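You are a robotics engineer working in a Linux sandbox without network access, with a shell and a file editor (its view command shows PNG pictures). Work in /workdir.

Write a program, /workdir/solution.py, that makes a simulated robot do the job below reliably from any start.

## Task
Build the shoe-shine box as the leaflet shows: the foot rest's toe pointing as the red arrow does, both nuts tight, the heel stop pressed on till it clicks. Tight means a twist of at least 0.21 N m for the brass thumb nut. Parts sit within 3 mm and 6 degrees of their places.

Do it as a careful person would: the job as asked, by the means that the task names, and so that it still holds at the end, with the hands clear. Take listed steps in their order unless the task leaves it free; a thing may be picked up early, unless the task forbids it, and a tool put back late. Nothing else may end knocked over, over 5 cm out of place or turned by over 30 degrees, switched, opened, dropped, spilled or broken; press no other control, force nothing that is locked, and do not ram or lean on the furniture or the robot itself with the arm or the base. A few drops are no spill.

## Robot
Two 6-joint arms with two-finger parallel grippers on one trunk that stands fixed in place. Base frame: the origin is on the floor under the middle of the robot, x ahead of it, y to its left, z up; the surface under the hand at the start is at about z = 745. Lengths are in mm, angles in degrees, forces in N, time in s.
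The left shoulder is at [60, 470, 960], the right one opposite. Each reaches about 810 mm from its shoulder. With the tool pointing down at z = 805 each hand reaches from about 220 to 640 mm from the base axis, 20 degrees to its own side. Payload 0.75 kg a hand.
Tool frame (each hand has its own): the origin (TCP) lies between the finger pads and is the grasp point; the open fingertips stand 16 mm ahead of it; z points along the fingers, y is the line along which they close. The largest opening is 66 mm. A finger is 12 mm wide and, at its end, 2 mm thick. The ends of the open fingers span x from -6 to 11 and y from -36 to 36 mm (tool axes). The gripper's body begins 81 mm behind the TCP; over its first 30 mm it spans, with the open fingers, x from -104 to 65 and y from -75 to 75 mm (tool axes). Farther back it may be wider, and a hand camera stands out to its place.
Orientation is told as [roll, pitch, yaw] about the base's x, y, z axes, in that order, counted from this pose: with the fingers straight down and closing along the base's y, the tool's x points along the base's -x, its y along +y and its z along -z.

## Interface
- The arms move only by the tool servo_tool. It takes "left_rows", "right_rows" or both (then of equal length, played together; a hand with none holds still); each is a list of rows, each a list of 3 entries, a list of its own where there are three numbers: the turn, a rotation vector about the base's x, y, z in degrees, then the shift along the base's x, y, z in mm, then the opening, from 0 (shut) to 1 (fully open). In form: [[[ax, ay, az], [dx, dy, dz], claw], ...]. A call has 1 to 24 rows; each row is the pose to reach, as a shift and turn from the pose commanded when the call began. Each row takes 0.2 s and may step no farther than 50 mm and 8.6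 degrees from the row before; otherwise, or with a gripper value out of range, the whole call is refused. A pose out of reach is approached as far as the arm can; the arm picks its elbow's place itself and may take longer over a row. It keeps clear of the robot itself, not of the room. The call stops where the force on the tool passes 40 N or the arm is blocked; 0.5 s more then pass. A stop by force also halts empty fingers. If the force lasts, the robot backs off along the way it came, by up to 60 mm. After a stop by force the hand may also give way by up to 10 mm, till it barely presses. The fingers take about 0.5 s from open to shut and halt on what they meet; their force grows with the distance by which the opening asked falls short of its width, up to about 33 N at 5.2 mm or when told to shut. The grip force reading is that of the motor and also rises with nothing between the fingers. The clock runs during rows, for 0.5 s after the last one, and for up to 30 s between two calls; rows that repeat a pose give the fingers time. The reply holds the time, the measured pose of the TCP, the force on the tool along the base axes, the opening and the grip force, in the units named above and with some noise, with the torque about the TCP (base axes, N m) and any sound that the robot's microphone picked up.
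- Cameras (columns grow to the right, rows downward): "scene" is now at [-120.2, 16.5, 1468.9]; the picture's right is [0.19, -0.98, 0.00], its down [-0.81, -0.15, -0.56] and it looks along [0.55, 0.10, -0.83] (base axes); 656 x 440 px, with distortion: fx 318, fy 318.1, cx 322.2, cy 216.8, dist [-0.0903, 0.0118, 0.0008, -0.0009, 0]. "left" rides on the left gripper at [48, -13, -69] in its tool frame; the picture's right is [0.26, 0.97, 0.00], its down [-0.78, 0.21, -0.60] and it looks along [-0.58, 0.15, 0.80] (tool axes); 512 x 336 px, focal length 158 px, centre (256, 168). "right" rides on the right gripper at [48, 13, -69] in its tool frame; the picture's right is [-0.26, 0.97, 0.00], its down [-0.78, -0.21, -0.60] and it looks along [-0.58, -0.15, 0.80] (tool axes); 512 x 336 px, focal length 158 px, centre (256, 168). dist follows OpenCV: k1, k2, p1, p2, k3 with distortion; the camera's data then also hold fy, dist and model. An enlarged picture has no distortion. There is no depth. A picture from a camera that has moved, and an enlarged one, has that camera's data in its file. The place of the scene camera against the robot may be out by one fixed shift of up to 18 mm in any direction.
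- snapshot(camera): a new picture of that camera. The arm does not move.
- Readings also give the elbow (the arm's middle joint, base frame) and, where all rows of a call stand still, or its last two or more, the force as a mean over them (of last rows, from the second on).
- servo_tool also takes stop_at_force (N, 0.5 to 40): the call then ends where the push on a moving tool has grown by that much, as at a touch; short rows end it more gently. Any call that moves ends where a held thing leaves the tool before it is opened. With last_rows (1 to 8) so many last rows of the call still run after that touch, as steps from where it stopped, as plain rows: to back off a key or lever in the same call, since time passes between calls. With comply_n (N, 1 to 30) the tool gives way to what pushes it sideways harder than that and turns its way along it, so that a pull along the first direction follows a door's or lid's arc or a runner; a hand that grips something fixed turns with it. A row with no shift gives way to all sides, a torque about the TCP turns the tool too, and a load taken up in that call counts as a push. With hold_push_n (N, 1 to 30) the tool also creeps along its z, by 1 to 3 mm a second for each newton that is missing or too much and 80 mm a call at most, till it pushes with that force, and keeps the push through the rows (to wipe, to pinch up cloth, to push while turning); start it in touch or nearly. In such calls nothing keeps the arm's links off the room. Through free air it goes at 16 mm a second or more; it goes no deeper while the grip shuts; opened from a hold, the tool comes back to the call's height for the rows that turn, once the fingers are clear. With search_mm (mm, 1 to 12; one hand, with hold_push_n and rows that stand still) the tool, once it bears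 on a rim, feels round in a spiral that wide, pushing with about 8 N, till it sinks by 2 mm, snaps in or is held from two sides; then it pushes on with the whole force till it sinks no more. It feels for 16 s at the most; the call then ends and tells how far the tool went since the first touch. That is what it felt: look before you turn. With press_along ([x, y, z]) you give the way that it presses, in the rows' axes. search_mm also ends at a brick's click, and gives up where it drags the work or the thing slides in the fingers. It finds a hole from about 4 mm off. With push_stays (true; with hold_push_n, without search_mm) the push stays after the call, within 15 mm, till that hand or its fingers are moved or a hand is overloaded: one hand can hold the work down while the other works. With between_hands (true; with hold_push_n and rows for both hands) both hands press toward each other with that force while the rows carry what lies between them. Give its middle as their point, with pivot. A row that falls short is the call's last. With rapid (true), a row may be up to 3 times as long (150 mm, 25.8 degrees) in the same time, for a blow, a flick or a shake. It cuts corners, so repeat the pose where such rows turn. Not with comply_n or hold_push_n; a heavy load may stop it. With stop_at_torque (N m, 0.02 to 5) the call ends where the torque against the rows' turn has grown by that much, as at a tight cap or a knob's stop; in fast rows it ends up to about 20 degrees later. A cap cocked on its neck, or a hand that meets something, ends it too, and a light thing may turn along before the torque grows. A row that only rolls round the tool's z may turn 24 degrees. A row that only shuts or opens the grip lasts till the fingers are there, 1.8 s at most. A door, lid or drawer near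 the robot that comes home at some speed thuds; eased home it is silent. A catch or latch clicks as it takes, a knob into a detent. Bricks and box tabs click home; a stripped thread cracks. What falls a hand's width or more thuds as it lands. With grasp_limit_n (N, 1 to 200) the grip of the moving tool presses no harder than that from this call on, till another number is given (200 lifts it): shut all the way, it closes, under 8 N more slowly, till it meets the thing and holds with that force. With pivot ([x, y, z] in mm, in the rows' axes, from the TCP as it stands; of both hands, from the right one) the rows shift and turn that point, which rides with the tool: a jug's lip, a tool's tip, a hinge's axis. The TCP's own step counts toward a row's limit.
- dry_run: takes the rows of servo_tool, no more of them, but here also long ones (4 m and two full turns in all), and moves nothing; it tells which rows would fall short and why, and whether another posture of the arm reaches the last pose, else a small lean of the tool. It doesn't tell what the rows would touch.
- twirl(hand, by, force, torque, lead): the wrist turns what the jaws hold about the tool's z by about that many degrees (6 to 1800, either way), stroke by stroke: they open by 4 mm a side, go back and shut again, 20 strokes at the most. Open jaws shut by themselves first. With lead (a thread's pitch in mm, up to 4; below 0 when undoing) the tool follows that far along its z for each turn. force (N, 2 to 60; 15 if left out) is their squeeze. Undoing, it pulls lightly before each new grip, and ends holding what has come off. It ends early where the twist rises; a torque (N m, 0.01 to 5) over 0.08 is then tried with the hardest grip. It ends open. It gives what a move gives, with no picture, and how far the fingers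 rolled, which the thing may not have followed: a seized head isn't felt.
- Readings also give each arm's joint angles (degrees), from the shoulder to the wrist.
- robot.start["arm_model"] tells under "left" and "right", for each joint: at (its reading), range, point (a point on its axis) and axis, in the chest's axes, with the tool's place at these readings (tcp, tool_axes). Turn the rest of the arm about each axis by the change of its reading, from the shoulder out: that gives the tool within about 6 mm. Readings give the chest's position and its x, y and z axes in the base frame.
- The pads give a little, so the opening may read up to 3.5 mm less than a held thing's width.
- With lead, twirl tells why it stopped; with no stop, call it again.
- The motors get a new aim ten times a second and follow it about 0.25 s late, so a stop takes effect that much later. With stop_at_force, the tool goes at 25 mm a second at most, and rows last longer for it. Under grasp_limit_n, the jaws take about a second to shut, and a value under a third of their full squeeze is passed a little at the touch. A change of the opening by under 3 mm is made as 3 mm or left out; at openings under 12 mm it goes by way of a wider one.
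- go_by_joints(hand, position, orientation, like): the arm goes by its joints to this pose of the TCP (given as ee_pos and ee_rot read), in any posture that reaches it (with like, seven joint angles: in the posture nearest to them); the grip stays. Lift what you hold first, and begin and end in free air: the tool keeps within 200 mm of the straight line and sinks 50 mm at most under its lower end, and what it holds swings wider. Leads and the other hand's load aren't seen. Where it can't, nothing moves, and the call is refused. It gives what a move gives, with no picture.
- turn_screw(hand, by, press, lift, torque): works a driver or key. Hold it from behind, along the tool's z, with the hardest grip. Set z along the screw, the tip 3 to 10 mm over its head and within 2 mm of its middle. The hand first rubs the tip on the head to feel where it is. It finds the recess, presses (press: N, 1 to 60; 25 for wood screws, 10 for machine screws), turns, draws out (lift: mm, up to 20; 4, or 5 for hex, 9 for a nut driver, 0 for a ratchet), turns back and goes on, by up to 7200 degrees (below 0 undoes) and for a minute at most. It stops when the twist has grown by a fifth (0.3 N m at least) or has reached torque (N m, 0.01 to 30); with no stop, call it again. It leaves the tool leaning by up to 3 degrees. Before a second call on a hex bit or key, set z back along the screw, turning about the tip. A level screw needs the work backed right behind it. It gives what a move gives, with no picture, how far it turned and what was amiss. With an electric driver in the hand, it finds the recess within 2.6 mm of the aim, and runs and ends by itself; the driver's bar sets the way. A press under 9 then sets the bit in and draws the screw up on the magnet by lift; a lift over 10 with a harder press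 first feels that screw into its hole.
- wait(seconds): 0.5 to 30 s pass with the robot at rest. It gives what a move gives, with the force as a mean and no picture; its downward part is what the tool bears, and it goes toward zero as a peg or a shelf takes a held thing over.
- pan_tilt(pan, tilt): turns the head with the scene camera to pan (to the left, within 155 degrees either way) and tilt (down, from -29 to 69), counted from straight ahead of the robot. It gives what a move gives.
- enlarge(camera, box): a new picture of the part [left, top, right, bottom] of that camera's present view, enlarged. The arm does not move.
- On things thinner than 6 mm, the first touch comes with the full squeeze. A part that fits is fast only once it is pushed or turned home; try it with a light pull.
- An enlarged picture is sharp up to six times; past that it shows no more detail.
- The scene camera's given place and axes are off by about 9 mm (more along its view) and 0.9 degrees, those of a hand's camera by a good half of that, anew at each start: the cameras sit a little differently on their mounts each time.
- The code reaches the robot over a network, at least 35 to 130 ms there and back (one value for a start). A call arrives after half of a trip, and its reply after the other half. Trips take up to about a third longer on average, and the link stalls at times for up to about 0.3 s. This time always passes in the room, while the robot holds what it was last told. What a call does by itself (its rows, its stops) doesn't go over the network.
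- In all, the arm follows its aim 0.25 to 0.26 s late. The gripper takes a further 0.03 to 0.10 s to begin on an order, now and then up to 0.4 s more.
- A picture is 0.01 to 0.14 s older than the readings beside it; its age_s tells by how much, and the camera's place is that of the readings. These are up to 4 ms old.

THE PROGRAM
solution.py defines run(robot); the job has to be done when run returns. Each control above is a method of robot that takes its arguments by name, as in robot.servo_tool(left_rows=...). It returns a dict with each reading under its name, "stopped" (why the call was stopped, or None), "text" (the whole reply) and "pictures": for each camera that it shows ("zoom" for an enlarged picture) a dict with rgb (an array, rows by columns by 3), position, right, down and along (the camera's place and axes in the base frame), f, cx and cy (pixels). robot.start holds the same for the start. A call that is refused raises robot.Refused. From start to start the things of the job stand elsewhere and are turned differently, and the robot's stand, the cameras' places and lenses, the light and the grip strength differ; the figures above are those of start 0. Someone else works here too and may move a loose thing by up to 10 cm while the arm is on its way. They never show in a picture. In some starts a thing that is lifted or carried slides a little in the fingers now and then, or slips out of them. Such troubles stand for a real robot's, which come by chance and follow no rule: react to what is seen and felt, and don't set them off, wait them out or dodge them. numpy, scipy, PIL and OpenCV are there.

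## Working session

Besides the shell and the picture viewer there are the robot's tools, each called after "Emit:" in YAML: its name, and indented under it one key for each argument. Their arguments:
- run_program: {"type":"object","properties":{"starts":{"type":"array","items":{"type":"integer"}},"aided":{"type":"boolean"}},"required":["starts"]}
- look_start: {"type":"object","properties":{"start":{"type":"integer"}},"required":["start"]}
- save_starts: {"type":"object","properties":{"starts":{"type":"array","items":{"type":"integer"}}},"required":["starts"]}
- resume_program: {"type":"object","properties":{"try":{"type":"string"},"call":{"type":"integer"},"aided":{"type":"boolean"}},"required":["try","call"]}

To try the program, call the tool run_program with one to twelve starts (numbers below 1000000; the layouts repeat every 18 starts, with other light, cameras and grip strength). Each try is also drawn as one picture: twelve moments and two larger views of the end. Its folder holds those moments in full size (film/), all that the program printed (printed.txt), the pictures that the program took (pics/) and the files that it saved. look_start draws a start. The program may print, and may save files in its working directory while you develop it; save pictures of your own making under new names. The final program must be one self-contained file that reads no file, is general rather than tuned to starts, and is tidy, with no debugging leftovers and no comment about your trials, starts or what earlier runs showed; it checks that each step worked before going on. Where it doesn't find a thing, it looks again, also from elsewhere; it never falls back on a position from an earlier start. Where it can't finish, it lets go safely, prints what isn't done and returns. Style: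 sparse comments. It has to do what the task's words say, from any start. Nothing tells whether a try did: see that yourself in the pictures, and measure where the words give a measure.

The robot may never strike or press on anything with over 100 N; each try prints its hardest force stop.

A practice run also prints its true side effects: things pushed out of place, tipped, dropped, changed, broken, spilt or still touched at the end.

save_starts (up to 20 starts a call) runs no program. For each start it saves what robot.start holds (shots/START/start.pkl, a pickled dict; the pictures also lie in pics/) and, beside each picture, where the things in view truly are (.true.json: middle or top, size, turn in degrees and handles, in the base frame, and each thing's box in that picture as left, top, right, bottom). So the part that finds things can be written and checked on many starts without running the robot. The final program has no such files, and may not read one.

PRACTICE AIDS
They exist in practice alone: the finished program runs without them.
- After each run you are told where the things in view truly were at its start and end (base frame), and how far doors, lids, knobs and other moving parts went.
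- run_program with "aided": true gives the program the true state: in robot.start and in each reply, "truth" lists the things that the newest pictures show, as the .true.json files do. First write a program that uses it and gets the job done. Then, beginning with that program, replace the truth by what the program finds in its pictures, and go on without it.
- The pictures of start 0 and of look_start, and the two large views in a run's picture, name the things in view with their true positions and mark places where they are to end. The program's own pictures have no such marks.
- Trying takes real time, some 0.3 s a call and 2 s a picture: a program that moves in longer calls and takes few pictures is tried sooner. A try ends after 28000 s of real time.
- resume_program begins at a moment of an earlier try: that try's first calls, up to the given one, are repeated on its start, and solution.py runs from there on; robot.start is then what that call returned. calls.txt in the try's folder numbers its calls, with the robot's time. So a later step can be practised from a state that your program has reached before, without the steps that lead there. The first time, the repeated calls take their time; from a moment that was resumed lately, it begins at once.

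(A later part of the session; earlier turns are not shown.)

```bash
cd /workdir; cat src/d_find.py src/e_arm.py | head -c 29500
```

```text
# ---------------------------------------------------------------- finding things on the table

LOOKS_LIKE = np.eye(len(TONES), dtype=np.float32)
for _material, _seen_as, _weight in ((PINE, BIRCH, 0.8), (PINE, BRASS, 0.6), (WALNUT, BIRCH, 0.4), (WALNUT, PAPER, 0.25),
                                     (BIRCH, PINE, 0.5), (BIRCH, WALNUT, 0.4), (STEEL, slice(1, None), 0.7), (HOLE, slice(1, None), 0.7)):
    LOOKS_LIKE[_material, _seen_as] = _weight


def family(thing, things):
    return [thing] + [t for t in things if t is not thing and thing in t.chain()]


def rest_on(kind, R, x, y, ground=TABLE_Z):
    """The pose with this turn whose middle is over (x, y) and whose lowest point is on the ground."""
    model = MODELS[kind]
    centre = R @ model.centre
    return pose((x - centre[0], y - centre[1], ground - (model.corners @ R[2]).min()), R)


def loose(thing, shift, turn, lift=0.2, tilt=0.1):
    """Covariance, in the thing's own axes, of a pose that is mostly free along the table."""
    R, c = thing.world[:3, :3].T, thing.model.centre
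    J = np.block([[R, np.cross(np.eye(3), c) @ R], [np.zeros((3, 3)), R]])
    return J @ np.diag(spread((shift, shift, lift), (tilt, tilt, turn)) ** 2) @ J.T


def leeway(thing):
    """How far a resting thing may be off in height and tilt: a leaning one more."""
    return (3, 6) if abs(wrap(acos(thing.world[2, 2]), np.pi / 2)) > 4 * DEG else (0.5, 0.1)


def colour_share(view, thing, things):
    """How well the colours suit the thing where it should show, and how much of it shows."""
    corners = view.pixels(apply(thing.world, thing.model.corners))
    uv = np.random.default_rng(0).uniform(corners.min(0), corners.max(0), (400, 2))
    depth, material, _ = view.trace(uv, [thing], False)
    own = material != CLOTH
    shown = own & view.holds(uv) & (view.trace(uv, [t for t in things if t is not thing])[0] > depth)
    if shown.sum() < 5:
        return 0.0, 0.0
    odds = materials(view, view.colours(uv[shown][None]))[0]
    return (odds * LOOKS_LIKE[material[shown]]).sum(1).mean(), shown.sum() / own.sum()


class Survey:
    """A view laid flat on the table's plane, searched by colour and outline."""

    CELL, LOW, HIGH = 2.5, np.array([150, -760]), np.array([1100, 860])

    def __init__(self, view, table=None):
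        self.view, self.eye = view, view.frame.world[:3, 3]
        x, y = np.meshgrid(*[np.arange(a, b, self.CELL) for a, b in zip(self.LOW, self.HIGH)], indexing="ij")
        p = apply(inv(view.frame.world), np.stack([x, y, np.full_like(x, TABLE_Z)], -1))
        uv = view.project(p)
        self.seen = view.holds(uv) & (p[..., 2] > 20)
        self.odds = np.zeros((*x.shape, len(TONES)), np.float32)
        self.odds[self.seen] = materials(view, view.colours(uv)[self.seen])
        self.table = self.outline_of(CLOTH, 3) if table is None else table
        self.seen &= ~self.cover(view.blockers)

    def outline_of(self, material, size, within=1):
        mask = cv2.morphologyEx(((self.odds[..., material] > 0.7) * within).astype(np.uint8), cv2.MORPH_OPEN, np.ones((size, size)))
        contour = max(cv2.findContours(mask, cv2.RETR_EXTERNAL, cv2.CHAIN_APPROX_SIMPLE)[0], key=cv2.contourArea)
        return (cv2.convexHull(contour)[:, 0, ::-1] * self.CELL + self.LOW).astype(np.float32)

    def cells(self, points):
        scale = (self.eye[2] - TABLE_Z) / np.maximum(self.eye[2] - points[..., 2:], 10)
        return (self.eye[:2] + (points[..., :2] - self.eye[:2]) * scale - self.LOW) / self.CELL

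    def above(self, cell, z):
        return self.eye[:2] + (cell * self.CELL + self.LOW - self.eye[:2]) * (self.eye[2] - z) / (self.eye[2] - TABLE_Z)

    def fill(self, outlines):
        mask = np.zeros(self.seen.shape, np.uint8)
        for cells in outlines:
            cv2.fillConvexPoly(mask, cv2.convexHull(np.clip(cells[:, ::-1], -9e3, 9e3).round().astype(np.int32)), 1)
        return mask > 0

    def cover(self, things):
        return self.fill(self.cells(apply(t.world, p)) for t in things for p in t.model.solids)

    def leaflet(self):
        inside = cv2.erode(self.fill([(self.table - self.LOW) / self.CELL]).astype(np.uint8), np.ones((21, 21)))
        inside = inside * (cv2.blur(self.odds[..., CLOTH], (5, 5)) < 0.03)
        hull = self.outline_of(PAPER, 2, inside)
        sides = np.roll(hull, -1, 0) - hull
        k = np.argmax(abs(sides[:, 1]) * (hull[:, 0] < hull[:, 0].min() + 90))
        yaw = wrap(np.arctan2(-sides[k, 0], sides[k, 1]), np.pi)
        local = (hull - hull[k]) @ rot_z(yaw)[:2, :2]
        front = local[local[:, 0] < 25, 1]
        return flat(*hull[k], TABLE_Z, yaw) @ flat(0, (front.min() + front.max()) / 2)

    def candidates(self, thing, things, count):
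        """The likeliest (turn, cell) of the thing among what the other things leave unexplained."""
        kin = family(thing, things)
        others = [t for t in things if t not in kin]
        own = thing.model.material[0]
        evidence = self.odds @ LOOKS_LIKE[[t.model.material[0] for t in kin]].max(0)
        evidence *= 1 - 0.4 * self.cover([t for t in others if t.kind == "leaflet"])
        evidence = np.where(self.cover([t for t in others if t.kind in ("rack", "floor")]),
                            self.odds[..., own] * (1, 0.3)[own in (PINE, BIRCH)], evidence)
        hidden = self.cover([t for t in others if t.kind not in ("rack", "floor", "leaflet")]) | ~self.seen
        inner, outer = (cv2.blur(np.where(hidden, fill, evidence), (2, 2)) for fill in (0.3, 0.1))
        stride = 1 + (thing.model.radius > 40) + (thing.model.radius > 140)
        seeds = cv2.blur(outer, (5, 5)) * self.fill([(self.table - self.LOW) / self.CELL])
        seeds = np.argwhere(seeds[::stride, ::stride] > 0.25) * stride
        shape = np.vstack([apply(inv(thing.world) @ t.world, t.model.body) for t in kin]) - thing.model.centre
        tiles, found = seeds // 40, []
        for tile in np.unique(tiles, axis=0):
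            cells = seeds[(tiles == tile).all(1)]
            for rest in RESTS.get(thing.kind, [np.eye(3)]):
                upright, body = rest[2, 2] > 0.99, shape @ rest.T
                height = TABLE_Z - body[:, 2].min()
                centre = np.r_[self.above(cells.mean(0), height), height]
                period = np.pi * {"post": 0.5, "rack": 2}.get(upright and thing.kind, 1)
                steps = 1 if upright and thing.kind in ROUND else int(period * norm(body[:, :2], axis=1).max() / (4 + 2 * stride)) + 2
                for yaw in np.arange(steps) * period / steps:
                    at = cells[:, None] + self.template(self.cells(centre + body @ rot_z(yaw).T) - cells.mean(0), 1 + stride / 2)
                    at = np.ravel_multi_index((at[..., 0], at[..., 1]), inner.shape, mode="clip")
                    score = inner.take(at[:, :64]).mean(1) - 0.7 * outer.take(at[:, 64:]).mean(1)
                    found += [(score[k] + 0.04 * upright, rot_z(yaw) @ rest, cells[k]) for k in np.argsort(-score)[:2]]
        chosen = []
        for score, R, cell in sorted(found, key=lambda f: -f[0]):
            if score < 0.2 or len(chosen) == count:
                break
            near = [S for S, c in chosen if norm(cell - c) * self.CELL < 12 + 0.1 * thing.model.radius]
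            if not any(abs(R[2, 2] - S[2, 2]) < 0.5 and (thing.kind in ROUND + ("post",) or np.trace(R @ S.T) > 2.5) for S in near):
                chosen.append((R, cell))
        return chosen

    @staticmethod
    def template(cells, margin):
        """64 cells inside an outline and 32 just outside."""
        hull = cv2.convexHull(cells.astype(np.float32))[:, 0]
        hull = np.vstack([hull, hull[:1]])
        arc = np.r_[0, np.cumsum(norm(np.diff(hull, axis=0), axis=1))]
        ring = np.stack([np.interp(np.arange(32) * arc[-1] / 32, arc, c) for c in hull.T], 1)
        out = unit((np.roll(ring, -1, 0) - np.roll(ring, 1, 0))[:, ::-1] * [1, -1]) * margin
        return np.vstack([ring - out, 0.6 * ring + 0.4 * ring.mean(0), ring + 1.2 * out]).round().astype(int)

    def poses(self, thing, things, count):
        others = [t for t in things if thing not in t.chain()]
        for R, cell in self.candidates(thing, things, count):
            height = rest_on(thing.kind, R, 0, 0)[2, 3] + R[2] @ thing.model.centre
            for rise in (0, 6, 21):
                x, y = self.above(cell, height + rise)
                if abs(ground_at(x, y, others) - TABLE_Z - rise) < 2 or rise == 0 and ground_at(x, y, others) < TABLE_Z + 7:
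                    for turn in HALF_TURNS[:1 + (thing.kind in ("foot rest", "floor") or R[2, 2] < 0.9)]:
                        yield rest_on(thing.kind, turn[:3, :3] @ R, x, y, TABLE_Z + rise)


def judge(thing, things, views, reach=None):
    """Fits the thing, with what it carries, to the views and tells from 0 to 1 how well it fits."""
    kin = family(thing, things)
    others = [t for t in things if t not in kin]
    tilt = acos(thing.world[2, 2])
    leaning = leeway(thing)[0] > 1
    free = loose(thing, 5, 5 if thing.model.radius > 70 else 14, *leeway(thing))
    edges, _ = fit([(v, t) for v in views for t in kin], {thing: free}, others + kin, reach, (4,))
    colours, shown = np.array([colour_share(e.view, e.thing, others + kin) for e in edges]).T
    if shown.max() < 0.1 or any(gap(thing.model, thing.world, t.model, t.world, 0) < -4.5 for t in others):
        return 0.0
    score = np.average(np.sqrt([e.share() for e in edges] * colours), weights=shown)
    return score * shown.max() ** 0.25 * (0.85 if leaning else 0.92 if tilt > 0.5 else 1)


def by_arrow(floor, views):
    """The floor's pose, turned about if that is where its red arrow is."""
    spots = np.array([apply(floor.world @ M, [(44, -90, 21), (44, -82, 21), (47, -86, 21), (53, -86, 21)]) for M in HALF_TURNS])
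    red = sum(materials(v, v.colours(v.pixels(spots)))[..., RED] * v.holds(v.pixels(spots)) for v in views)
    return floor.local @ HALF_TURNS[red.sum(1).argmax()]


def locate(lost, things, survey, shunned=()):
    """Finds the lost things among the known ones, the surest first, but not at shunned poses; returns those that stay lost."""
    view, lost = survey.view, list(lost)
    for least in (0.66, 0.5, 0.4):
        known = [t for t in things if not set(lost) & set(t.chain())]
        options = []
        for thing in {t.kind: t for t in lost}.values():
            present, before = known + family(thing, things), thing.local
            count = 2 + 2 * sum(t.kind == thing.kind for t in lost) * (1 + (thing.kind in RESTS)) - (thing.model.radius > 150)
            for thing.local in list(survey.poses(thing, present, count)):
                score = judge(thing, present, [view], int(11 * view.f / (survey.eye[2] - TABLE_Z)))
                if score > least and all(norm((thing.local - M)[:3] @ np.r_[thing.model.centre, 1]) > 12 for M in shunned):
                    options.append((score + 0.0005 * thing.model.radius, thing.kind, thing.local, survey.cover([thing])))
            thing.local = before
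        taken = np.zeros_like(survey.seen)
        for _, kind, M, mask in sorted(options, key=lambda o: -o[0]):
            thing = next((t for t in lost if t.kind == kind), None)
            if thing and (mask & taken).sum() < 0.4 * mask.sum():
                about_turn = kind == "floor" and M[:3, 0] @ thing.local[:3, 0] < 0
                thing.local, taken = M @ HALF_TURNS[int(about_turn)], taken | mask
                lost.remove(thing)
        if not lost:
            break
    return lost


def ground_at(x, y, things):
    """The height of the table, or of the floor or rack, under a point."""
    tops = [TABLE_Z]
    for thing in things:
        if thing.kind in ("rack", "floor"):
            eye = apply(inv(thing.world), (x, y, TABLE_Z + 30))
            tops.append(TABLE_Z + 30 - thing.model.cast(eye, -UP[None])[0][0])
    return max(tops)


# ---------------------------------------------------------------- the arms

UPPER, BEND, FOREARM, WRIST = np.hypot(59.5, 300), np.arctan2(59.5, 300), 300.0, 199.75
JOINT_LOW, JOINT_HIGH = np.array([[-110, -80, 13, -105, 8, -165], [110, 69.3, 170, 105, 124, 165]]) * DEG
REACH = UPPER + FOREARM - 4
TIP = np.array([4.0, 0.0, 16.0])
BODY = Model(box((-38, 15), 150, (-105, -72), ROBOT), box((-40, 42), 84, (-200, -62), ROBOT), box((33, 67), 66, (-105, -58), ROBOT),
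             box((-104, -35), 60, (-135, -81), ROBOT), box(100, 110, (-250, -150), ROBOT), step=6.0)
LINK = Model(box(90, 100, (-45, 320), ROBOT), step=12.0)
BASE_PLATE = Frame(np.eye(4), model=Model(box((-200, 183), 1200, (700, 838), ROBOT), step=20.0))
EYE = np.eye(4)
HAND_SIZE, HAND_FOCUS = np.array([512, 336]), 157.8
GIVE = np.array([0.22, 0.22, 0.3, 1, 1, 1]) * DEG / 1000
TREMOR, BEATS = np.array([0.22, 0.3, 0.35, 0.3, 0.3, 0.3]) * DEG, np.array([4, 2, 2, 5, 6, 7])


class Setback(Exception):
    """A step that failed in a way that a fresh look may mend."""


@functools.lru_cache(None)
def blind_fingers(width):
    return fingers(width, ROBOT)


class Arm:
    """Joint angles are the readings plus calibrated offsets; `bias` is what the last look found left over at the tool."""

    def __init__(self, name):
        self.name, self.side = name, 1 if name == "left" else -1
        self.shoulder = np.array([60.0, 470 * self.side, 960])
        along = unit(np.array([-0.578, 0.1535 * self.side, 0.8015]))
        down = unit(np.cross(along, [0.2565 * self.side, 0.9665, 0]))
        self.mount = pose((47.84, -12.63 * self.side, -69.04), np.c_[np.cross(down, along), down, along])
        self.offsets, self.bias, self.tool, self.held, self.cloth = np.zeros(6), EYE, Frame(EYE), None, None
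        self.opening, self.aim, self.slack, self.adrift = 66.0, np.zeros(6), np.zeros(6), False
        self.grasp, self.origin, self.target, self.held_width, self.tries = None, None, None, 0.0, 0
        # Per joint: what the gravity model leaves over and a factor on the friction band, with their covariance.
        self.play = np.c_[np.zeros(6), np.ones(6)]
        self.play_cov = np.tile(np.diag([0.15 * DEG, 0.25]) ** 2, (6, 1, 1))

    def chain(self, q):
        R0 = rot_z(q[0])
        R1, R2 = R0 @ rot_y(q[1] + BEND), R0 @ rot_y(q[1] + q[2])
        elbow = self.shoulder + UPPER * R1[:, 2]
        R = R2 @ rot_z(q[3]) @ rot_y(q[4]) @ rot_z(q[5])
        return pose(self.shoulder, R1), pose(elbow, R2), pose(elbow + FOREARM * R2[:, 2] + WRIST * R[:, 2], R)

    def fk(self, q):
        return self.chain(q)[2]

    def jacobian(self, q):
        """In the tool's axes."""
        upper, fore, M = self.chain(q)
        wrist = M[:3, 3] - WRIST * M[:3, 2]
        axes = np.array([UP, upper[:3, 1], upper[:3, 1], fore[:3, 2], fore[:3, :3] @ rot_z(q[3])[:, 1], M[:3, 2]])
        lever = M[:3, 3] - np.array([self.shoulder, self.shoulder, fore[:3, 3], wrist, wrist, wrist])
        return np.vstack([M[:3, :3].T @ np.cross(axes, lever).T, M[:3, :3].T @ axes.T])

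    def leaned(self, M):
        """The pose, leaned a little about the fingertips where that brings the wrist within reach."""
        w = M[:3, 3] - WRIST * M[:3, 2] - self.shoulder
        if norm(w) <= REACH:
            return M
        axis, tip = np.cross(M[:3, 2], unit(w)), apply(M, TIP)
        angle = min((norm(w) - REACH) / ((WRIST + TIP[2]) * norm(axis) + 1), 4.5 * DEG)
        return pose(tip, rotmat(angle * unit(axis))) @ pose(-tip) @ M

    def ik(self, M, draw_in=False):
        """Joint angles for a pose, or None; with draw_in, a pose out of reach is leaned and pulled toward the shoulder."""
        M = self.leaned(M) if draw_in else M
        w = M[:3, 3] - WRIST * M[:3, 2] - self.shoulder
        r, most = np.hypot(w[0], w[1]), REACH + 3.7 * (not draw_in)
        if r * r + w[2] ** 2 > most ** 2:
            if not draw_in or abs(w[2]) > most:
                return None
            r = np.sqrt(most ** 2 - w[2] ** 2)
        bend = acos((r * r + w[2] ** 2 - UPPER ** 2 - FOREARM ** 2) / (2 * UPPER * FOREARM))
        q0 = np.arctan2(w[1], w[0])
        q1 = np.arctan2(r, w[2]) - np.arctan2(FOREARM * np.sin(bend), UPPER + FOREARM * np.cos(bend)) - BEND
        R = (rot_z(q0) @ rot_y(q1 + bend + BEND)).T @ M[:3, :3]
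        q = np.array([q0, q1, bend + BEND, np.arctan2(R[1, 2], R[0, 2]), acos(R[2, 2]), np.arctan2(R[2, 1], -R[2, 0])])
        within = np.clip(q, JOINT_LOW + self.offsets, JOINT_HIGH + self.offsets)
        return within if abs(q - within).max() <= 2.5 * DEG * draw_in else None

    def sag(self, q):
        """How far gravity draws each joint from its aim."""
        upper, fore, M = self.chain(q)
        out = np.array([np.cos(q[0]), np.sin(q[0]), 0])
        a, b, c = upper[:3, 2] @ out, fore[:3, 2] @ out, M[:3, 2] @ out
        elbow = 3.75 * b + 0.74 * c
        return np.array([0, 0.15 * (6.15 * a + elbow), 0.2 * elbow, 0, 0, 0]) * DEG

    def read(self, reply):
        name = self.name
        q = np.delete(reply[name + "_joint angles"], 2) * DEG * ([-1, 1, 1, -1, 1, -1] if self.side > 0 else 1)
        M = pose(reply[name + "_ee_pos"], Rotation.from_euler("xyz", reply[name + "_ee_rot"], degrees=True).as_matrix() @ DOWN)
        scale = 1 / spread(0.03, 0.03)
        J = np.vstack([self.jacobian(q) * scale[:, None], np.eye(6) / (0.03 * DEG)])
        self.reading = q + np.linalg.lstsq(J, np.r_[untwist(inv(self.fk(q)) @ M) * scale, np.zeros(6)], rcond=None)[0]
        self.width, self.force = reply[name + "_grip_width"], np.array(reply[name + "_wrist_force"])
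        self.twist = -M[:3, 2] @ reply[name + "_wrist_torque"]
        self.tool.local = self.fk(self.q) @ self.bias

    @property
    def q(self):
        return self.reading + self.offsets

    @property
    def gripping(self):
        return self.width > 0.75 * self.held_width - 2.6

    def band(self, q):
        """The half width of each joint's friction band; the shoulder's grows with its load."""
        return np.array([0.24, 0.2, 0.42, 0.16, 0.14, 0.28]) * DEG + [0, 0.5 * abs(self.sag(q)[1]), 0, 0, 0, 0]

    def aim_for(self, q, slack):
        return q - self.offsets - self.sag(q) - self.play[:, 0] + self.play[:, 1] * self.band(q) * slack

    def halt(self):
        """After a stop the commanded pose is only roughly known."""
        self.aim, self.slack, self.adrift = self.aim_for(self.q, 0), np.zeros(6), True

    def aims(self, path):
        """Aims that take the joints along a path, each one leading its joint by the friction band."""
        aims, before = [], self.q
        for q in path:
            self.slack = np.clip(self.slack + (q - before) / (0.025 * DEG), -1, 1)
            aims.append(self.aim_for(q, self.slack))
            before = q
        return aims

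    def learn(self, start):
        """Updates the friction model after a move through free air."""
        miss, band = self.aim_for(self.q, self.slack) - self.aim, self.band(self.q)
        for j, travel in enumerate(self.reading - start):
            P = self.play_cov[j]
            P += np.diag([min(0.1 * abs(travel), 0.06 * DEG), 0.02]) ** 2
            if travel * self.slack[j] > 0.5 * DEG and abs(miss[j]) < 1.2 * DEG:
                h = np.array([1, -self.slack[j] * band[j]])
                gain = P @ h / (h @ P @ h + (0.15 * DEG + 0.1 * band[j] + 0.01 * abs(travel)) ** 2)
                self.play[j] += gain * miss[j]
                P -= np.outer(gain, h @ P)
        self.play[:, 1] = np.clip(self.play[:, 1], 0.4, 2)

    def shape(self, q, width):
        upper, fore, M = self.chain(q)
        return [(blind_fingers(round(width)), M), (BODY, M), (LINK, fore), (LINK, upper)]

    def solids(self, q=None):
        return [Frame(M, model=model) for model, M in self.shape(self.q if q is None else q, self.width)]

    def clearance(self, q, width, things, load=None, enough=30.0):
        """Least gap between the arm, with a (model, pose in the tool) load, and the things or the table."""
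        shape = self.shape(q, width)[:3]
        shape += [(load[0], shape[0][1] @ load[1])] if load else []
        least = enough
        for k, (model, M) in enumerate(shape):
            extra = (0, 4, 10, 0)[k]
            low = (model.corners @ M[2, :3]).min() + M[2, 3]
            least = min(least, low - TABLE_Z - extra)
            for thing in things + [BASE_PLATE]:
                W = thing.world
                if least > -3 and low - extra - least < W[2, 3] + (thing.model.body @ W[2, :3]).max() + 130 * (thing.kind == "floor"):
                    least = min(least, gap(model, M, thing.model, W, max(least, 0) + extra) - extra)
        return least

    def strain(self, q):
        """How much a posture costs in precision."""
        tilt = acos(-self.fk(q)[2, 2]) / DEG
        near_limit = np.maximum(1 - np.minimum(q - JOINT_LOW, JOINT_HIGH - q) / (np.array([1, 5, 28, 25, 18, 12]) * DEG), 0)
        return (tilt / 45) ** 2 + 3 * (near_limit ** 2).sum() + 0.05 * abs(q[5])

    def line(self, A, B, step=12.0):
        """Joint path of a straight move, with a short first row to take up the slack."""
        length = max(norm(B[:3, 3] - A[:3, 3]), 250 * norm(rotvec(B[:3, :3] @ A[:3, :3].T)))
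        n = int(length / step) + 1
        shares = ([0.7 / length] if length / n > 2.5 else []) + [(k + 1) / n for k in range(n)]
        return [self.ik(blend(A, B, s) @ inv(self.bias), True) for s in shares]

    def sweep(self, a, b, step=36.0):
        """Joint path of a move that is straight in the joints."""
        poses = [self.fk(a + (b - a) * k / 4) for k in range(5)]
        length = 4 * max(max(norm(B[:3, 3] - A[:3, 3]), 330 * norm(rotvec(B[:3, :3] @ A[:3, :3].T))) for A, B in zip(poses, poses[1:]))
        n = int(length / step) + 1
        return [a + (b - a) * (k + 1) / n for k in range(n)]

    def rise(self, q, things, load, least):
        """Postures above this one, 20 mm apart, as far up as they are free."""
        path, M = [q], self.fk(q)
        while len(path) < 17:
            q = self.ik(raised(M, 20 * len(path)), True)
            if q is None or self.clearance(q, self.opening, things, load, 12) < least:
                return
            path.append(q)
            yield q

    def route(self, goal, things):
        """A free joint path to the goal: up, across and down, as low as it can be."""
        load = self.held and (self.held.model, self.held.local)
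        ends = [self.clearance(q, self.opening, things, load, 19) - 1 for q in (self.q, goal)]
        across = self.sweep(self.q, goal, 15)
        if len(across) < 9 and all(self.clearance(q, self.opening, things, load, 19) > min(ends) for q in across):
            return self.sweep(self.q, goal)
        up, down = ([q] + list(self.rise(q, things, load, min(end, 6))) for q, end in zip((self.q, goal), ends))
        free = [[k for k, q in enumerate(side) if self.clearance(q, self.opening, things, load, 19) > 18] for side in (up, down)]
        for i, j in sorted(itertools.product(*[ks[::2] + ks[-1:] for ks in free]), key=lambda ij: sum(ij) + max(ij)):
            across = self.sweep(up[i], down[j], 18)
            if all(self.clearance(q, self.opening, things, load, 19) > 18 for q in across[len(across) // 2::-1] + across[len(across) // 2:]):
                return up[1:i + 1] + up[i:i + 1] * (i > 0) + self.sweep(up[i], down[j]) + down[j::-1] * (j > 0)
        return None


class Rig:
    """The robot: both arms and the three cameras."""

    def __init__(self, robot):
        self.robot, self.arms = robot, [Arm("left"), Arm("right")]
        self.head, self.lens, self.cloth, self.clicked = Frame(EYE), None, None, False
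        self.take(robot.start)

    def take(self, reply):
        self.reply = reply
        self.clicked |= any(line.startswith("heard") and "click" in line for line in reply["text"].splitlines())
        for arm in self.arms:
            arm.read(reply)

    def other(self, arm):
        return self.arms[arm is self.arms[0]]

    def send(self, aims):
        """Plays joint aims, the same number for each arm given."""
        tracks = {arm: [arm.aim] + list(track) for arm, track in aims.items()}
        pieces = [1] + [max(len(arm.sweep(t[k], t[k + 1], 45)) for arm, t in tracks.items()) for k in range(len(next(iter(aims.values()))))]
        tracks = {arm: [t[k - 1] + (t[k] - t[k - 1]) * (i + 1) / pieces[k] for k in range(1, len(t)) for i in range(pieces[k])]
                  for arm, t in tracks.items()}
        for k in range(0, sum(pieces) - 1, 24):
            rows = {}
            for arm, track in tracks.items():
                A = arm.fk(arm.aim)
                rows[arm] = [[(rotvec(B[:3, :3] @ A[:3, :3].T) / DEG).tolist(), (B[:3, 3] - A[:3, 3]).tolist(), arm.opening / 66]
                             for B in map(arm.fk, track[k:k + 24])]
                arm.aim = track[k:k + 24][-1]
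            self.play(rows)

    def play(self, rows, **options):
        try:
            self.take(self.robot.servo_tool(**{arm.name + "_rows": own for arm, own in rows.items()}, **options))
            stopped = self.reply["stopped"]
        except self.robot.Refused as refusal:
            stopped = "refused: %s" % refusal
        if stopped:
            for arm in rows:
                arm.halt()
            if "torque" not in stopped:
                raise Setback(stopped)

    def follow(self, arm, path, free=True):
        if not path or any(q is None for q in path):
            raise Setback("the %s arm has no free way" % arm.name)
        start, fast = arm.reading, len(arm.sweep(([arm.q] + path)[-2], path[-1], 13)) > 1
        self.send({arm: arm.aims(path + path[-1:] * 2 * fast)})
        if free and not arm.adrift:
            arm.learn(start)

    def straight(self, arm, M, step=12.0, free=True):
        self.follow(arm, arm.line(arm.tool.world, M, step), free)

    def settle(self, arm, M, points=(TIP,), within=1.5, tries=2):
        """Corrects until these points of the tool are where the pose M puts them."""
        for _ in range(tries):
            if norm(apply(M, points) - apply(arm.tool.world, points), axis=1).max() < within:
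                break
            self.straight(arm, M)

    def shake(self, arm, poses, size=1.0):
        """Goes through the poses with trembling joints, which frees them of friction and lets a part find its hole."""
        aims, k = [], np.arange(len(poses))
        sizes = np.minimum(np.minimum(k + 1, 2) / 2, k[::-1] / 5)
        for M, n, share in zip(poses, k, sizes):
            q = arm.ik(M @ inv(arm.bias), True)
            if q is None:
                raise Setback("the %s arm doesn't reach" % arm.name)
            aims.append(arm.aim_for(q, 0) + share * (arm.band(q) * arm.play[:, 1] + size * TREMOR) * (1 - 2 * (2 * n // BEATS % 2)) * [1, 1, -1, -1, 1, -1])
        arm.slack = np.zeros(6)
        self.send({arm: aims})

    def roll(self, arm, turn, step=23.5 * DEG, **options):
        """Turns the last joint alone."""
        angles = np.linspace(0, turn, int(abs(turn) / step) + 2)[1:]
        rows = [[(arm.fk(arm.aim)[:3, 2] * a / DEG).tolist(), [0, 0, 0], arm.opening / 66] for a in angles]
        arm.aim, before = arm.aim + [0, 0, 0, 0, 0, turn], arm.q[5]
        self.play({arm: (rows + rows[-1:])[:24]}, **options)
        turned = flat(0, 0, 0, arm.q[5] - before)
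        arm.bias = inv(turned) @ arm.bias @ turned
        arm.read(self.reply)

    def lean(self, arm, q, forces):
        """Presses straight down with these forces in turn, from a posture of touch."""
        give = -GIVE * (arm.fk(q)[2, :3] @ arm.jacobian(q)[:3])
        self.send({arm: arm.aims([q + force * give for force in forces])})

    def relax(self, arm):
        arm.slack = np.zeros(6)
        self.send({arm: [arm.aim_for(arm.q, arm.slack)]})

    def grip(self, arm, width):
        arm.opening = float(np.clip(width, 0, 66))
        self.send({arm: [arm.aim] * 2})

    def reset(self, arm):
        """Goes by the joints to where the arm is, after which its commanded pose is known exactly."""
        arm.halt()
        M = arm.fk(arm.aim)
        like = np.insert(arm.aim * ([-1, 1, 1, -1, 1, -1] if arm.side > 0 else 1), 2, 0) / DEG
        orientation = Rotation.from_matrix(M[:3, :3] @ DOWN).as_euler("xyz", degrees=True)
        with suppress(self.robot.Refused):
            self.take(self.robot.go_by_joints(hand=arm.name, position=M[:3, 3].tolist(), orientation=orientation.tolist(), like=like.tolist()))
            arm.adrift = False

    def enlarge(self, camera, uv, size, zoom=6):
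        low, high = uv.min(0), uv.max(0)
        half = size / 2 * np.clip(((high - low) / size).max(), 1 / zoom, 1)
        centre = np.clip((low + high) / 2, half, size - half)
        reply = self.robot.enlarge(camera=camera, box=[int(round(v)) for v in np.r_[centre - half, centre + half]])
        return reply["pictures"]["zoom"]

    def scene_picture(self, points):
        lens = self.lens
        p = apply(inv(self.head.world), points)
        xy = p[:, :2] / p[:, 2:]
        r2 = (xy * xy).sum(1, keepdims=True)
        uv = lens["f"] * xy * (1 + lens["dist"][0] * r2 + lens["dist"][1] * r2 * r2) + [lens["cx"], lens["cy"]]
        return self.enlarge("scene", uv, np.array(lens["rgb"].shape[1::-1]))

    def scene_view(self, picture, frame=None):
        return View(picture, frame or self.head, self.cloth, self.arms[0].solids() + self.arms[1].solids() + [BASE_PLATE])

    def hand_view(self, arm, points):
        """An enlarged picture that holds the points; it is valid until the arm moves."""
        camera = Frame(arm.m
```

```bash
cd /workdir; cat src/d_find.py src/e_arm.py | tail -c +29501; cat src/f_plan.py
```

```text
ount, arm.tool)
        p = apply(inv(camera.world), points)
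        uv = np.clip(HAND_SIZE / 2 + HAND_FOCUS * p[:, :2] / np.maximum(p[:, 2:], 10), 0, HAND_SIZE)
        blockers = [Frame(EYE, arm.tool, blind_fingers(round(arm.width))), BASE_PLATE] + self.other(arm).solids()
        return View(self.enlarge(arm.name, uv, HAND_SIZE), camera, arm.cloth, blockers)


# ---------------------------------------------------------------- planning

Grasp = namedtuple("Grasp", "pose width opening cost fine")
Gate = namedtuple("Gate", "height end give")
Move = namedtuple("Move", "cost arm grasp target")
PAD = np.array([4.0, 0.0, 12.0])
HOVER, SPARE = 9.0, 13.0
WALLS = ("side wall", "end wall", "divider")


class Step:
    """One part's place in the floor's frame.

    A gate is a height at which the part meets its mates, with one of its two ends and how far the mates give.
    A part that has to be fastened stands `proud` of its place until then.
    """

    def __init__(self, kind, place, turns, *gates, aside=0, proud=0):
        self.kind, self.poses, self.aside, self.proud = kind, [place @ turn for turn in turns], flat(aside, 0), proud
        self.gates = [Gate(height, np.array([x, y, 0.0]), give) for height, x, y, give in gates]
        self.side = 1 if kind in WALLS + ("post",) else -1
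        self.part, self.done = None, False


def leaflet_steps():
    any_turn = [flat(0, 0, 0, a * DEG) for a in range(0, 360, 30)]
    return [[Step("post", flat(112 * a, 66 * b, 7, k * np.pi / 2), [EYE], (14, 0, 0, 0)) for k, (a, b) in enumerate(CORNERS)],
            [Step("side wall", flat(0, 73.5 * s, 21), HALF_TURNS, (84, 104, 0, 1.5)) for s in SIGNS],
            [Step("end wall", flat(119.5 * s, 0, 21, np.pi / 2), HALF_TURNS, (84, 58, 0, 1.2), aside=11 * s) for s in SIGNS],
            [Step("divider", flat(0, 0, 21, np.pi / 2), HALF_TURNS, (55, 70, 0, 1.2), (18, 73, 0, 0))],
            [Step("rail", flat(112 * s, 0, 105), HALF_TURNS, (38, 0, 0, 0), (12, 0, 66, 0)) for s in SIGNS],
            [Step("bridge", flat(0, 0, 119), HALF_TURNS, (24, 112, 0, 0))],
            [Step("nut", flat(112 * s, 0, 133), any_turn, (10, 0, 0, 0), proud=5.7) for s in SIGNS],
            [Step("pillar", flat(45 * s, 0, 133), any_turn, (11, 0, 0, 0)) for s in SIGNS],
            [Step("foot rest", flat(0, 0, 167), [EYE], (11, 45, 0, 0))],
            [Step("heel stop", flat(-77, 0, 180), HALF_TURNS, (9, 0, 0, 0), proud=3)]]


def grasps_at(pad, point, azimuth, width, tilts, cost=0.0, fine=True):
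    """Tool poses in a part's frame that close along a level line; only `fine` ones are used to fit the part."""
    for tilt, roll in itertools.product(tilts, (0, np.pi)):
        R = rot_z(azimuth * DEG) @ rot_y(tilt * DEG) @ DOWN @ rot_z(roll)
        yield Grasp(pose(point - R @ pad, R), width, min(width + SPARE, 66), cost, fine)


@functools.lru_cache(None)
def grasps(kind):
    some, many, circle, sides = range(-36, 37, 6), [*range(-110, 111, 10), -55, 55], range(0, 180, 15), range(0, 360, 90)
    sets = {
        "post": [((0, 0, z), a, 28, many, c) for z, c in ((78, 0), (86, 0.3), (58, 0.5)) for a in (0, 90)]
        + [((0, 0, 107), a, 8, (45, 52, 57, 62), 1.5, False) for a in range(0, 360, 10)]
        + [(rot_z((a + off) * DEG) @ (4, 0, z), a + off, 28 + 0.3 * abs(off), (70, 90, 110), 1 + abs(off) / 12, False)
           for z in (22, 32, 58, 78) for a in sides for off in (-22, -12, 12, 22)]
        + [(rot_z(a * DEG) @ (shallow, 0, z), a, 28, range(60, 121, 15), 0.8 + shallow / 10, False)
           for z in (22, 32, 44, 80) for a in sides for shallow in (0, 7)],
        "side wall": [((x * s, 0, 41), 0, 6, some, c) for x, c in ((11, 0), (35, 1.5)) for s in SIGNS],
        "end wall": [((x * s, 0, z), 0, 6, some, (x / 36) ** 2 + (z - 69) / 10) for x in (16, 22, 28, 34) for z in (69, 75) for s in SIGNS],
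        "divider": [((x, 0, 42), 0, 6, some, abs(x) / 25) for x in (-25, 0, 25)],
        "rail": [((0, y, 8.5), 90, 28, some, abs(y) / 30, abs(y) < 30) for y in (-68, -45, -20, 0, 20, 45, 68)],
        "bridge": [((x, 0, 8.5), 0, 40, some, abs(x) / 25, abs(x) < 30) for x in (-75, -18, 0, 18, 75)],
        "foot rest": [((x, 0, 8), 0, 51 + 0.126 * (x + 20), some, abs(x - 5) / 25, abs(x) < 30) for x in (-40, -15, 5, 25)],
        "nut": [((0, 0, 7.5), a, 29, (0,)) for a in circle] + [((0, 0, 10), a, 29, (-35, -25, -15, 15, 25, 35), 0, False) for a in circle],
        "pillar": [((0, 0, 28), a, 28, range(-48, 49, 12)) for a in circle],
        "heel stop": [((0, 0, 10), a, w, tilts, (a == 0) / 3, tilts is not some) for a, w in ((90, 17.8), (0, 37.6)) for tilts in ((0,), some)]}
    model, pad = MODELS[kind], PAD * [kind != "nut", 1, 1]
    return [g for s in sets[kind] for g in grasps_at(pad, *s)
            if gap(BODY, g.pose, model, EYE, 9) > 8 and gap(blind_fingers(round(g.opening)), g.pose, model, EYE, 3) > 2]


def backed(M, distance):
    """The tool drawn upward within the plane of its fingers."""
    return pose(distance * unit(UP - M[2, 1] * M[:3, 1])) @ M


def levelled(R):
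    """The nearest turn with one of its axes plumb."""
    k = np.argmax(abs(R[2]))
    axis = R[:, k] * np.sign(R[2, k])
    return rotmat(unit(np.cross(axis, UP)) * acos(axis[2])) @ R


def heading(arm, point):
    return np.arctan2(*(point - arm.shoulder)[1::-1])


def cheapest(moves):
    return sorted((m for m in moves if m.cost < np.inf), key=lambda m: m.cost)


def effort(arm, M, rise, lean=False):
    """Strain of working at a tool pose and `rise` above it; with `lean`, the tool may lean to reach."""
    if M[2, 2] > -0.25:
        return np.inf
    costs = []
    for wanted in (M, raised(M, rise)):
        reached = arm.leaned(wanted) if lean else wanted
        q = arm.ik(reached)
        if q is None:
            return np.inf
        costs.append(arm.strain(q) + (norm(reached[:3, 2] - wanted[:3, 2]) / (2 * DEG)) ** 2)
    return max(costs)


def roomy(arm, M, grasp, things, least=2.0):
    """Whether the hand can come to this grasp, shut there and leave."""
    stages = [(0, grasp.opening), (14, grasp.opening), (30, grasp.opening), (50, grasp.opening), (0, grasp.width)]
    postures = ((arm.ik(backed(M, d), True), width) for d, width in stages)
    return all(q is not None and arm.clearance(q, width, things, None, max(least, 0) + 1) > least for q, width in postures)


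def free_height(thing, things):
    """How far a thing has to go up to be out of whatever it stands in."""
    return next((h for h in range(4, 100, 4) if all(
        gap(thing.model, raised(thing.world, h), t.model, t.world, 3) > 2 for t in things if t is not thing)), 100)


def picks(arms, thing, things):
    """The grasps that are in reach and free, the easiest first."""
    others, rise = [t for t in things if t is not thing], free_height(thing, things) + 2
    moves = cheapest(Move(g.cost + 0.6 * effort(arm, thing.world @ g.pose, rise, True), arm, g, None)
                     for arm in arms for g in grasps(thing.kind))
    for narrower, least in ((0, 2), (5, 0.5), (6, -2.5)):
        tight = (m._replace(grasp=m.grasp._replace(opening=m.grasp.opening - narrower)) for m in moves[:260])
        free = [m for m in tight if roomy(m.arm, thing.world @ m.grasp.pose, m.grasp, others, least)]
        if free:
            break
    return free


def fittings(moves, floor, steps):
    """Each pick carried on to each open place."""
    return cheapest(Move(m.cost + 0.7 * (m.arm.side != step.side) + 1.5 * effort(m.arm, floor @ M @ m.grasp.pose, step.gates[0].height + HOVER),
                         m.arm, m.grasp, (step, M)) for m in moves if m.grasp.fine for step in steps for M in step.poses)


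def direct_move(moves, thing, floor, steps, things):
    others = [t for t in things if t is not thing]
    return next((m for least in (5.5, 1)[thing.kind not in WALLS:] for m in fittings(moves, floor, steps)
                 if roomy(m.arm, floor @ m.target[1] @ m.grasp.pose, m.grasp, others, least)), None)


def takers(arms, kind, floor, steps, upright):
    """Grasps that lead on from a resting part, with what is then left to do as their cost."""
    ends = fittings([Move(g.cost, arm, g, None) for arm in arms for g in grasps(kind)], floor, steps)
    best = []
    for arm in arms:
        own = cheapest({id(m.grasp): m for m in ends[::-1] if m.arm is arm and (upright or m.grasp.pose[2, 2] > -0.87)}.values())
        best += own[:24] if upright else own[:36]
    worker = next(arm for arm in arms if arm.side == steps[0].side)
    if kind == "post":
        return best + [Move(3.0, worker, g, None) for g in grasps(kind) if not upright and g.cost == 0 and abs(g.pose[2, 2] + 0.7) < 0.08]
    return best + [Move(2.2 + g.cost, worker, g, None) for g in grasps(kind) if not g.fine][::3]


def free_spots(table, taken):
    """Spots on the bare table, and the room around each."""
    spots = np.array([p for p in itertools.product(range(250, 700, 25), range(-550, 680, 25)) if cv2.pointPolygonTest(table, p, True) > 50])
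    for model, M in taken:
        spots = spots[model.distance(apply(inv(M), np.c_[spots, np.full(len(spots), TABLE_Z + 3)])) > 0]
    room = cKDTree(np.vstack([apply(M, model.cloud) for model, M in taken])[:, :2]).query(spots)[0]
    return spots[room > 34], room[room > 34]


def staged_move(arms, moves, thing, floor, steps, things, table, keep_off):
    """One of the picks, carried on to a free spot on the table from which the part is fitted most easily."""
    others, kind, source = [t for t in things if t is not thing], thing.kind, thing.world
    taken = [(t.model, t.world) for t in others] + [(MODELS["floor"], M) for M in keep_off]
    rests = [np.eye(3)] + [levelled(source[:3, :3])] * int(source[2, 2] < 0.9)
    moves = moves[:8] + moves[8::len(moves) // (8 if len(rests) == 1 else 40) + 1]
    spots, room = free_spots(table, taken)
    if not moves or not len(spots):
        return None
    giver = norm(spots - moves[0].arm.shoulder[:2], axis=1)
    taker = norm(spots - next(arm for arm in arms if arm.side == steps[0].side).shoulder[:2], axis=1)
    away, roominess = norm(spots - source[:2, 3], axis=1), np.minimum(room, 60 + thing.model.radius / 2)
    ranks = [abs(taker - 450) / 4 + away / 10, abs(giver - 590) / 2 + away / 20, np.maximum(np.maximum(giver, taker), 550) / 2 + away / 4]
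    chosen, options = [], []
    for n, rank in enumerate(ranks):
        for k in np.argsort(rank - roominess):
            if len(chosen) < 6 * (n + 1) and all(norm(spots[k] - spots[j]) > 40 for j in chosen):
                chosen.append(k)
    for rest in rests:
        later = takers(arms, kind, floor, steps, rest is rests[0])
        for k, yaw in itertools.product(chosen, range(0, 360, 15 if kind not in ROUND else 45)):
            M = rest_on(kind, rot_z(yaw * DEG) @ rest, *spots[k])
            if room[k] > thing.model.radius + 18 or all(gap(thing.model, M, model, W, 19) > 18 for model, W in taken):
                puts = cheapest(m._replace(cost=m.cost + 0.6 * effort(m.arm, M @ m.grasp.pose, 8)) for m in moves)[:2]
                takes = puts and cheapest(m._replace(cost=m.cost + 0.6 * effort(m.arm, M @ m.grasp.pose, 8)) for m in later)[:3]
                crowding = (max(90 - room[k], 0) / 60) ** 2 + away[k] / 1000
                options += [(a.cost + b.cost + crowding, M, (a, b)) for a in puts for b in takes]
                options += [(a.cost + 8 + taker[k] / 200 + crowding, M, (a,)) for a in puts[:1]]
    for cost, M, pair in sorted(options, key=lambda o: o[0]):
        if all(roomy(m.arm, M @ m.grasp.pose, m.grasp, others) for m in pair):
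            return Move(cost, pair[0].arm, pair[0].grasp, M)
    return None


def rake_move(arms, thing, things):
    """A stroke of the shut fingers that draws a low part nearer: the grasp is its first pose, the target its last."""
    others, model, strokes = [t for t in things if t is not thing], thing.model, []
    longest = np.eye(3)[np.argmax(model.high - model.low)] * (model.high - model.low).max()
    for arm, share, swing in itertools.product(arms, (-0.42, 0.42), (0, -30, 30)):
        point = apply(thing.world, model.centre + share * longest) * [1, 1, 0] + (TABLE_Z + 7) * UP
        out = rot_z(heading(arm, point) + swing * DEG)[:, 0]
        crossed = [t for t in others if gap(model, pose(-50 * out) @ thing.world, t.model, t.world, 3) < 2]
        for tilt, behind in itertools.product(range(0, 48, 3), range(20, 60, 2)):
            turns = [rot_z(heading(arm, point)) @ rot_y(-a * DEG) @ DOWN for a in (tilt, 0.75 * tilt)]
            A, B = (pose(point + d * out - R @ TIP, R) for d, R in zip((behind, -65), turns))
            postures = [arm.ik(M) for M in (A, raised(A, 20), blend(A, B, 0.5), B)]
            if all(q is not None for q in postures) and gap(blind_fingers(0), A, model, thing.world) > 5 - tilt / 6 and all(
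                    arm.clearance(q, 0, others, None, 2) > 1 for q in postures):
                cost = arm.strain(postures[0]) + abs(swing) / 30 + sum(1 if t.model.radius < 30 else 9 for t in crossed)
                strokes.append(Move(cost, arm, Grasp(inv(thing.world) @ A, 0, 0, 0, False), inv(thing.world) @ B))
                break
    return min(strokes, key=lambda m: m.cost, default=None)


def slanted(arm, point, tilt, swing, roll):
    """A tool that leans back toward its shoulder, or `swing` degrees aside of it."""
    return rot_z(heading(arm, point) + swing * DEG) @ rot_y(-tilt * DEG) @ DOWN @ rot_z(roll * DEG)


def apart(arms, postures):
    return min(gap(*a, *b, 60) for a in arms[0].shape(postures[0], 66)[:3] for b in arms[1].shape(postures[1], 66)[:3])


def touch(arm, point, *slant):
    """The tool pose with the lowest corner of its fingertips on a point."""
    R = slanted(arm, point, *slant)
    return pose(point - R @ (TIP - [np.clip(50 * R[2, 0], -5, 5), 0, 0]), R)


def press_slants(arms, points):
    """Slants for the hand that holds down and the one that presses, as upright as they can be side by side."""
    slants = list(itertools.product(range(0, 50, 5), (0, -25, 25), (0, 180)))
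    ranked = [sorted((effort(arm, touch(arm, p, *s), 35) + weight * (s[0] / 30) ** 2, s) for s in slants)
              for arm, p, weight in zip(arms, points, (0, 2))]
    for (a, hold), (b, press) in sorted(itertools.product(*ranked), key=lambda pair: pair[0][0] + pair[1][0]):
        if a + b < np.inf and all(apart(arms, [arms[0].ik(touch(arms[0], points[0], *hold)),
                                               arms[1].ik(raised(touch(arms[1], points[1], *press), h))]) > 24 for h in (0, 35)):
            return hold, press
    raise Setback("the hands can't both reach the foot rest")


def rod_grasp(arm, floor, end, *slant):
    p = apply(floor, (112 * end, 0, 120))
    R = slanted(arm, p, *slant)
    return pose(p - R @ PAD, R)


def rod_holds(arms, poses, ends, fitted):
    """A hold on its rod for each arm that lasts through these poses of the floor, with the postures."""
    ranked = []
    for arm, end in zip(arms, ends):
        holds = [(end, *h) for h in itertools.product(range(0, 60, 6), (0, -25, 25, -70, 70), (0, 180))]
        costs = [max(effort(arm, rod_grasp(arm, M, *h), 15) for M in (poses[0], poses[len(poses) // 2], poses[-1])) for h in holds]
        ranked.append([(c, h) for c, h in sorted(zip(costs, holds))[:30] if c < 4.5 and all(
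            gap(blind_fingers(26), inv(M) @ rod_grasp(arm, M, *h), t.model, t.local, 4) > 3 for t in fitted for M in (poses[0], poses[-1]))][:12])
    for (_, left), (_, right) in sorted(itertools.product(*ranked), key=lambda pair: pair[0][0] + pair[1][0]):
        postures = [[arm.ik(rod_grasp(arm, M, *h)) for arm, h in zip(arms, (left, right))] for M in poses]
        if all(q is not None for qs in postures for q in qs) and all(apart(arms, qs) > 20 for qs in postures[::2]):
            return (left, right), postures
    return None


def stretch(arm, floor):
    """How far the arm has to reach to the farthest wall."""
    return norm(apply(floor, [(119, 0, 0), (-119, 0, 0), (0, 73, 0), (0, -73, 0)])[:, :2] - arm.shoulder[:2], axis=1).max()


def floor_move(arms, worker, floor, things):
    """How to carry the floor by its rods to where the worker reaches it well: legs of (poses, holds), and what is in the way."""
    fixed = [t for t in things if t.kind in ("rack", "leaflet")]
    parts = [t for t in things if t.parent is None and t is not floor and t not in fixed]
    model, start = floor.model, floor.world
    before = {t: gap(model, start, t.model, t.world, 15) for t in fixed + parts}

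    def touched(poses, among, margin):
        return [t for t in among if before[t] < 2 and t in parts
                or any(gap(model, M, t.model, t.world, 15) < min(margin, before[t] - 1.5) for M in poses)]

    sites = []
    for x, y, turn, way in itertools.product(range(302, 440, 12), range(0, 190, 10), (0, -8, 8, -15, 15, -22, 22), SIGNS):
        M = flat(x, y * worker.side, TABLE_Z, (90 * way + turn) * DEG)
        swing, far = abs(wrap(yaw_of(M) - yaw_of(start))), stretch(worker, M)
        if apply(M, model.body)[:, 0].min() > 198 and swing < 115 * DEG and far < 604:
            sites.append(((max(far - 532, 0) / 25) ** 2 + x / 50 + y / 150 + (turn / 12) ** 2 + swing, M))
    sites = itertools.islice(((c, M) for c, M in sorted(sites, key=lambda s: s[0])
                              if all(gap(model, M, t.model, t.world, 12) > 11 for t in fixed)), 12)
    ways = []
    for cost, M in sites:
        for dx, dy, share in [(0, 0, 0.5)] + list(itertools.product((-50, 0, -115), (-60, -120, 0), (0, 0.5, 1))):
            via = pose((start[:3, 3] + M[:3, 3]) / 2 + (dx, dy, 0), blend(start, M, share)[:3, :3])
            poses = [blend(A, B, k / 8) for A, B in ((start, via), (via, M)) for k in range(1, 9)]
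            if min(apply(P, model.body)[:, 0].min() for P in poses) > 196 and not touched(poses, fixed, 10):
                in_way = touched(poses[1::2], parts, 14)
                ways.append((cost + len(in_way) + np.hypot(dx, dy) / 200 + abs(share - 0.5) / 2, [start] + poses))
                if not in_way or len(ways) % 4 == 0:
                    break
    for _, poses in sorted(ways, key=lambda w: w[0]):
        ends = [np.sign(poses[-1][1, 0]) * arm.side for arm in arms]
        for cuts in ((0, 16), (0, 8, 16), (0, 3, 9, 16)):
            legs = [(poses[a:b + 1], rod_holds(arms, poses[a:b + 1], ends, family(floor, things)[1:])) for a, b in zip(cuts, cuts[1:])]
            if all(holds for _, holds in legs):
                brushed = [t for t in parts if any(arm.clearance(q, 40, [t], None, 13) < 12
                                                   for _, holds in legs for qs in holds[1][::2] for arm, q in zip(arms, qs))]
                return [(leg, holds[0]) for leg, holds in legs], list(dict.fromkeys(touched(poses, parts, 14) + brushed))
    return None
```

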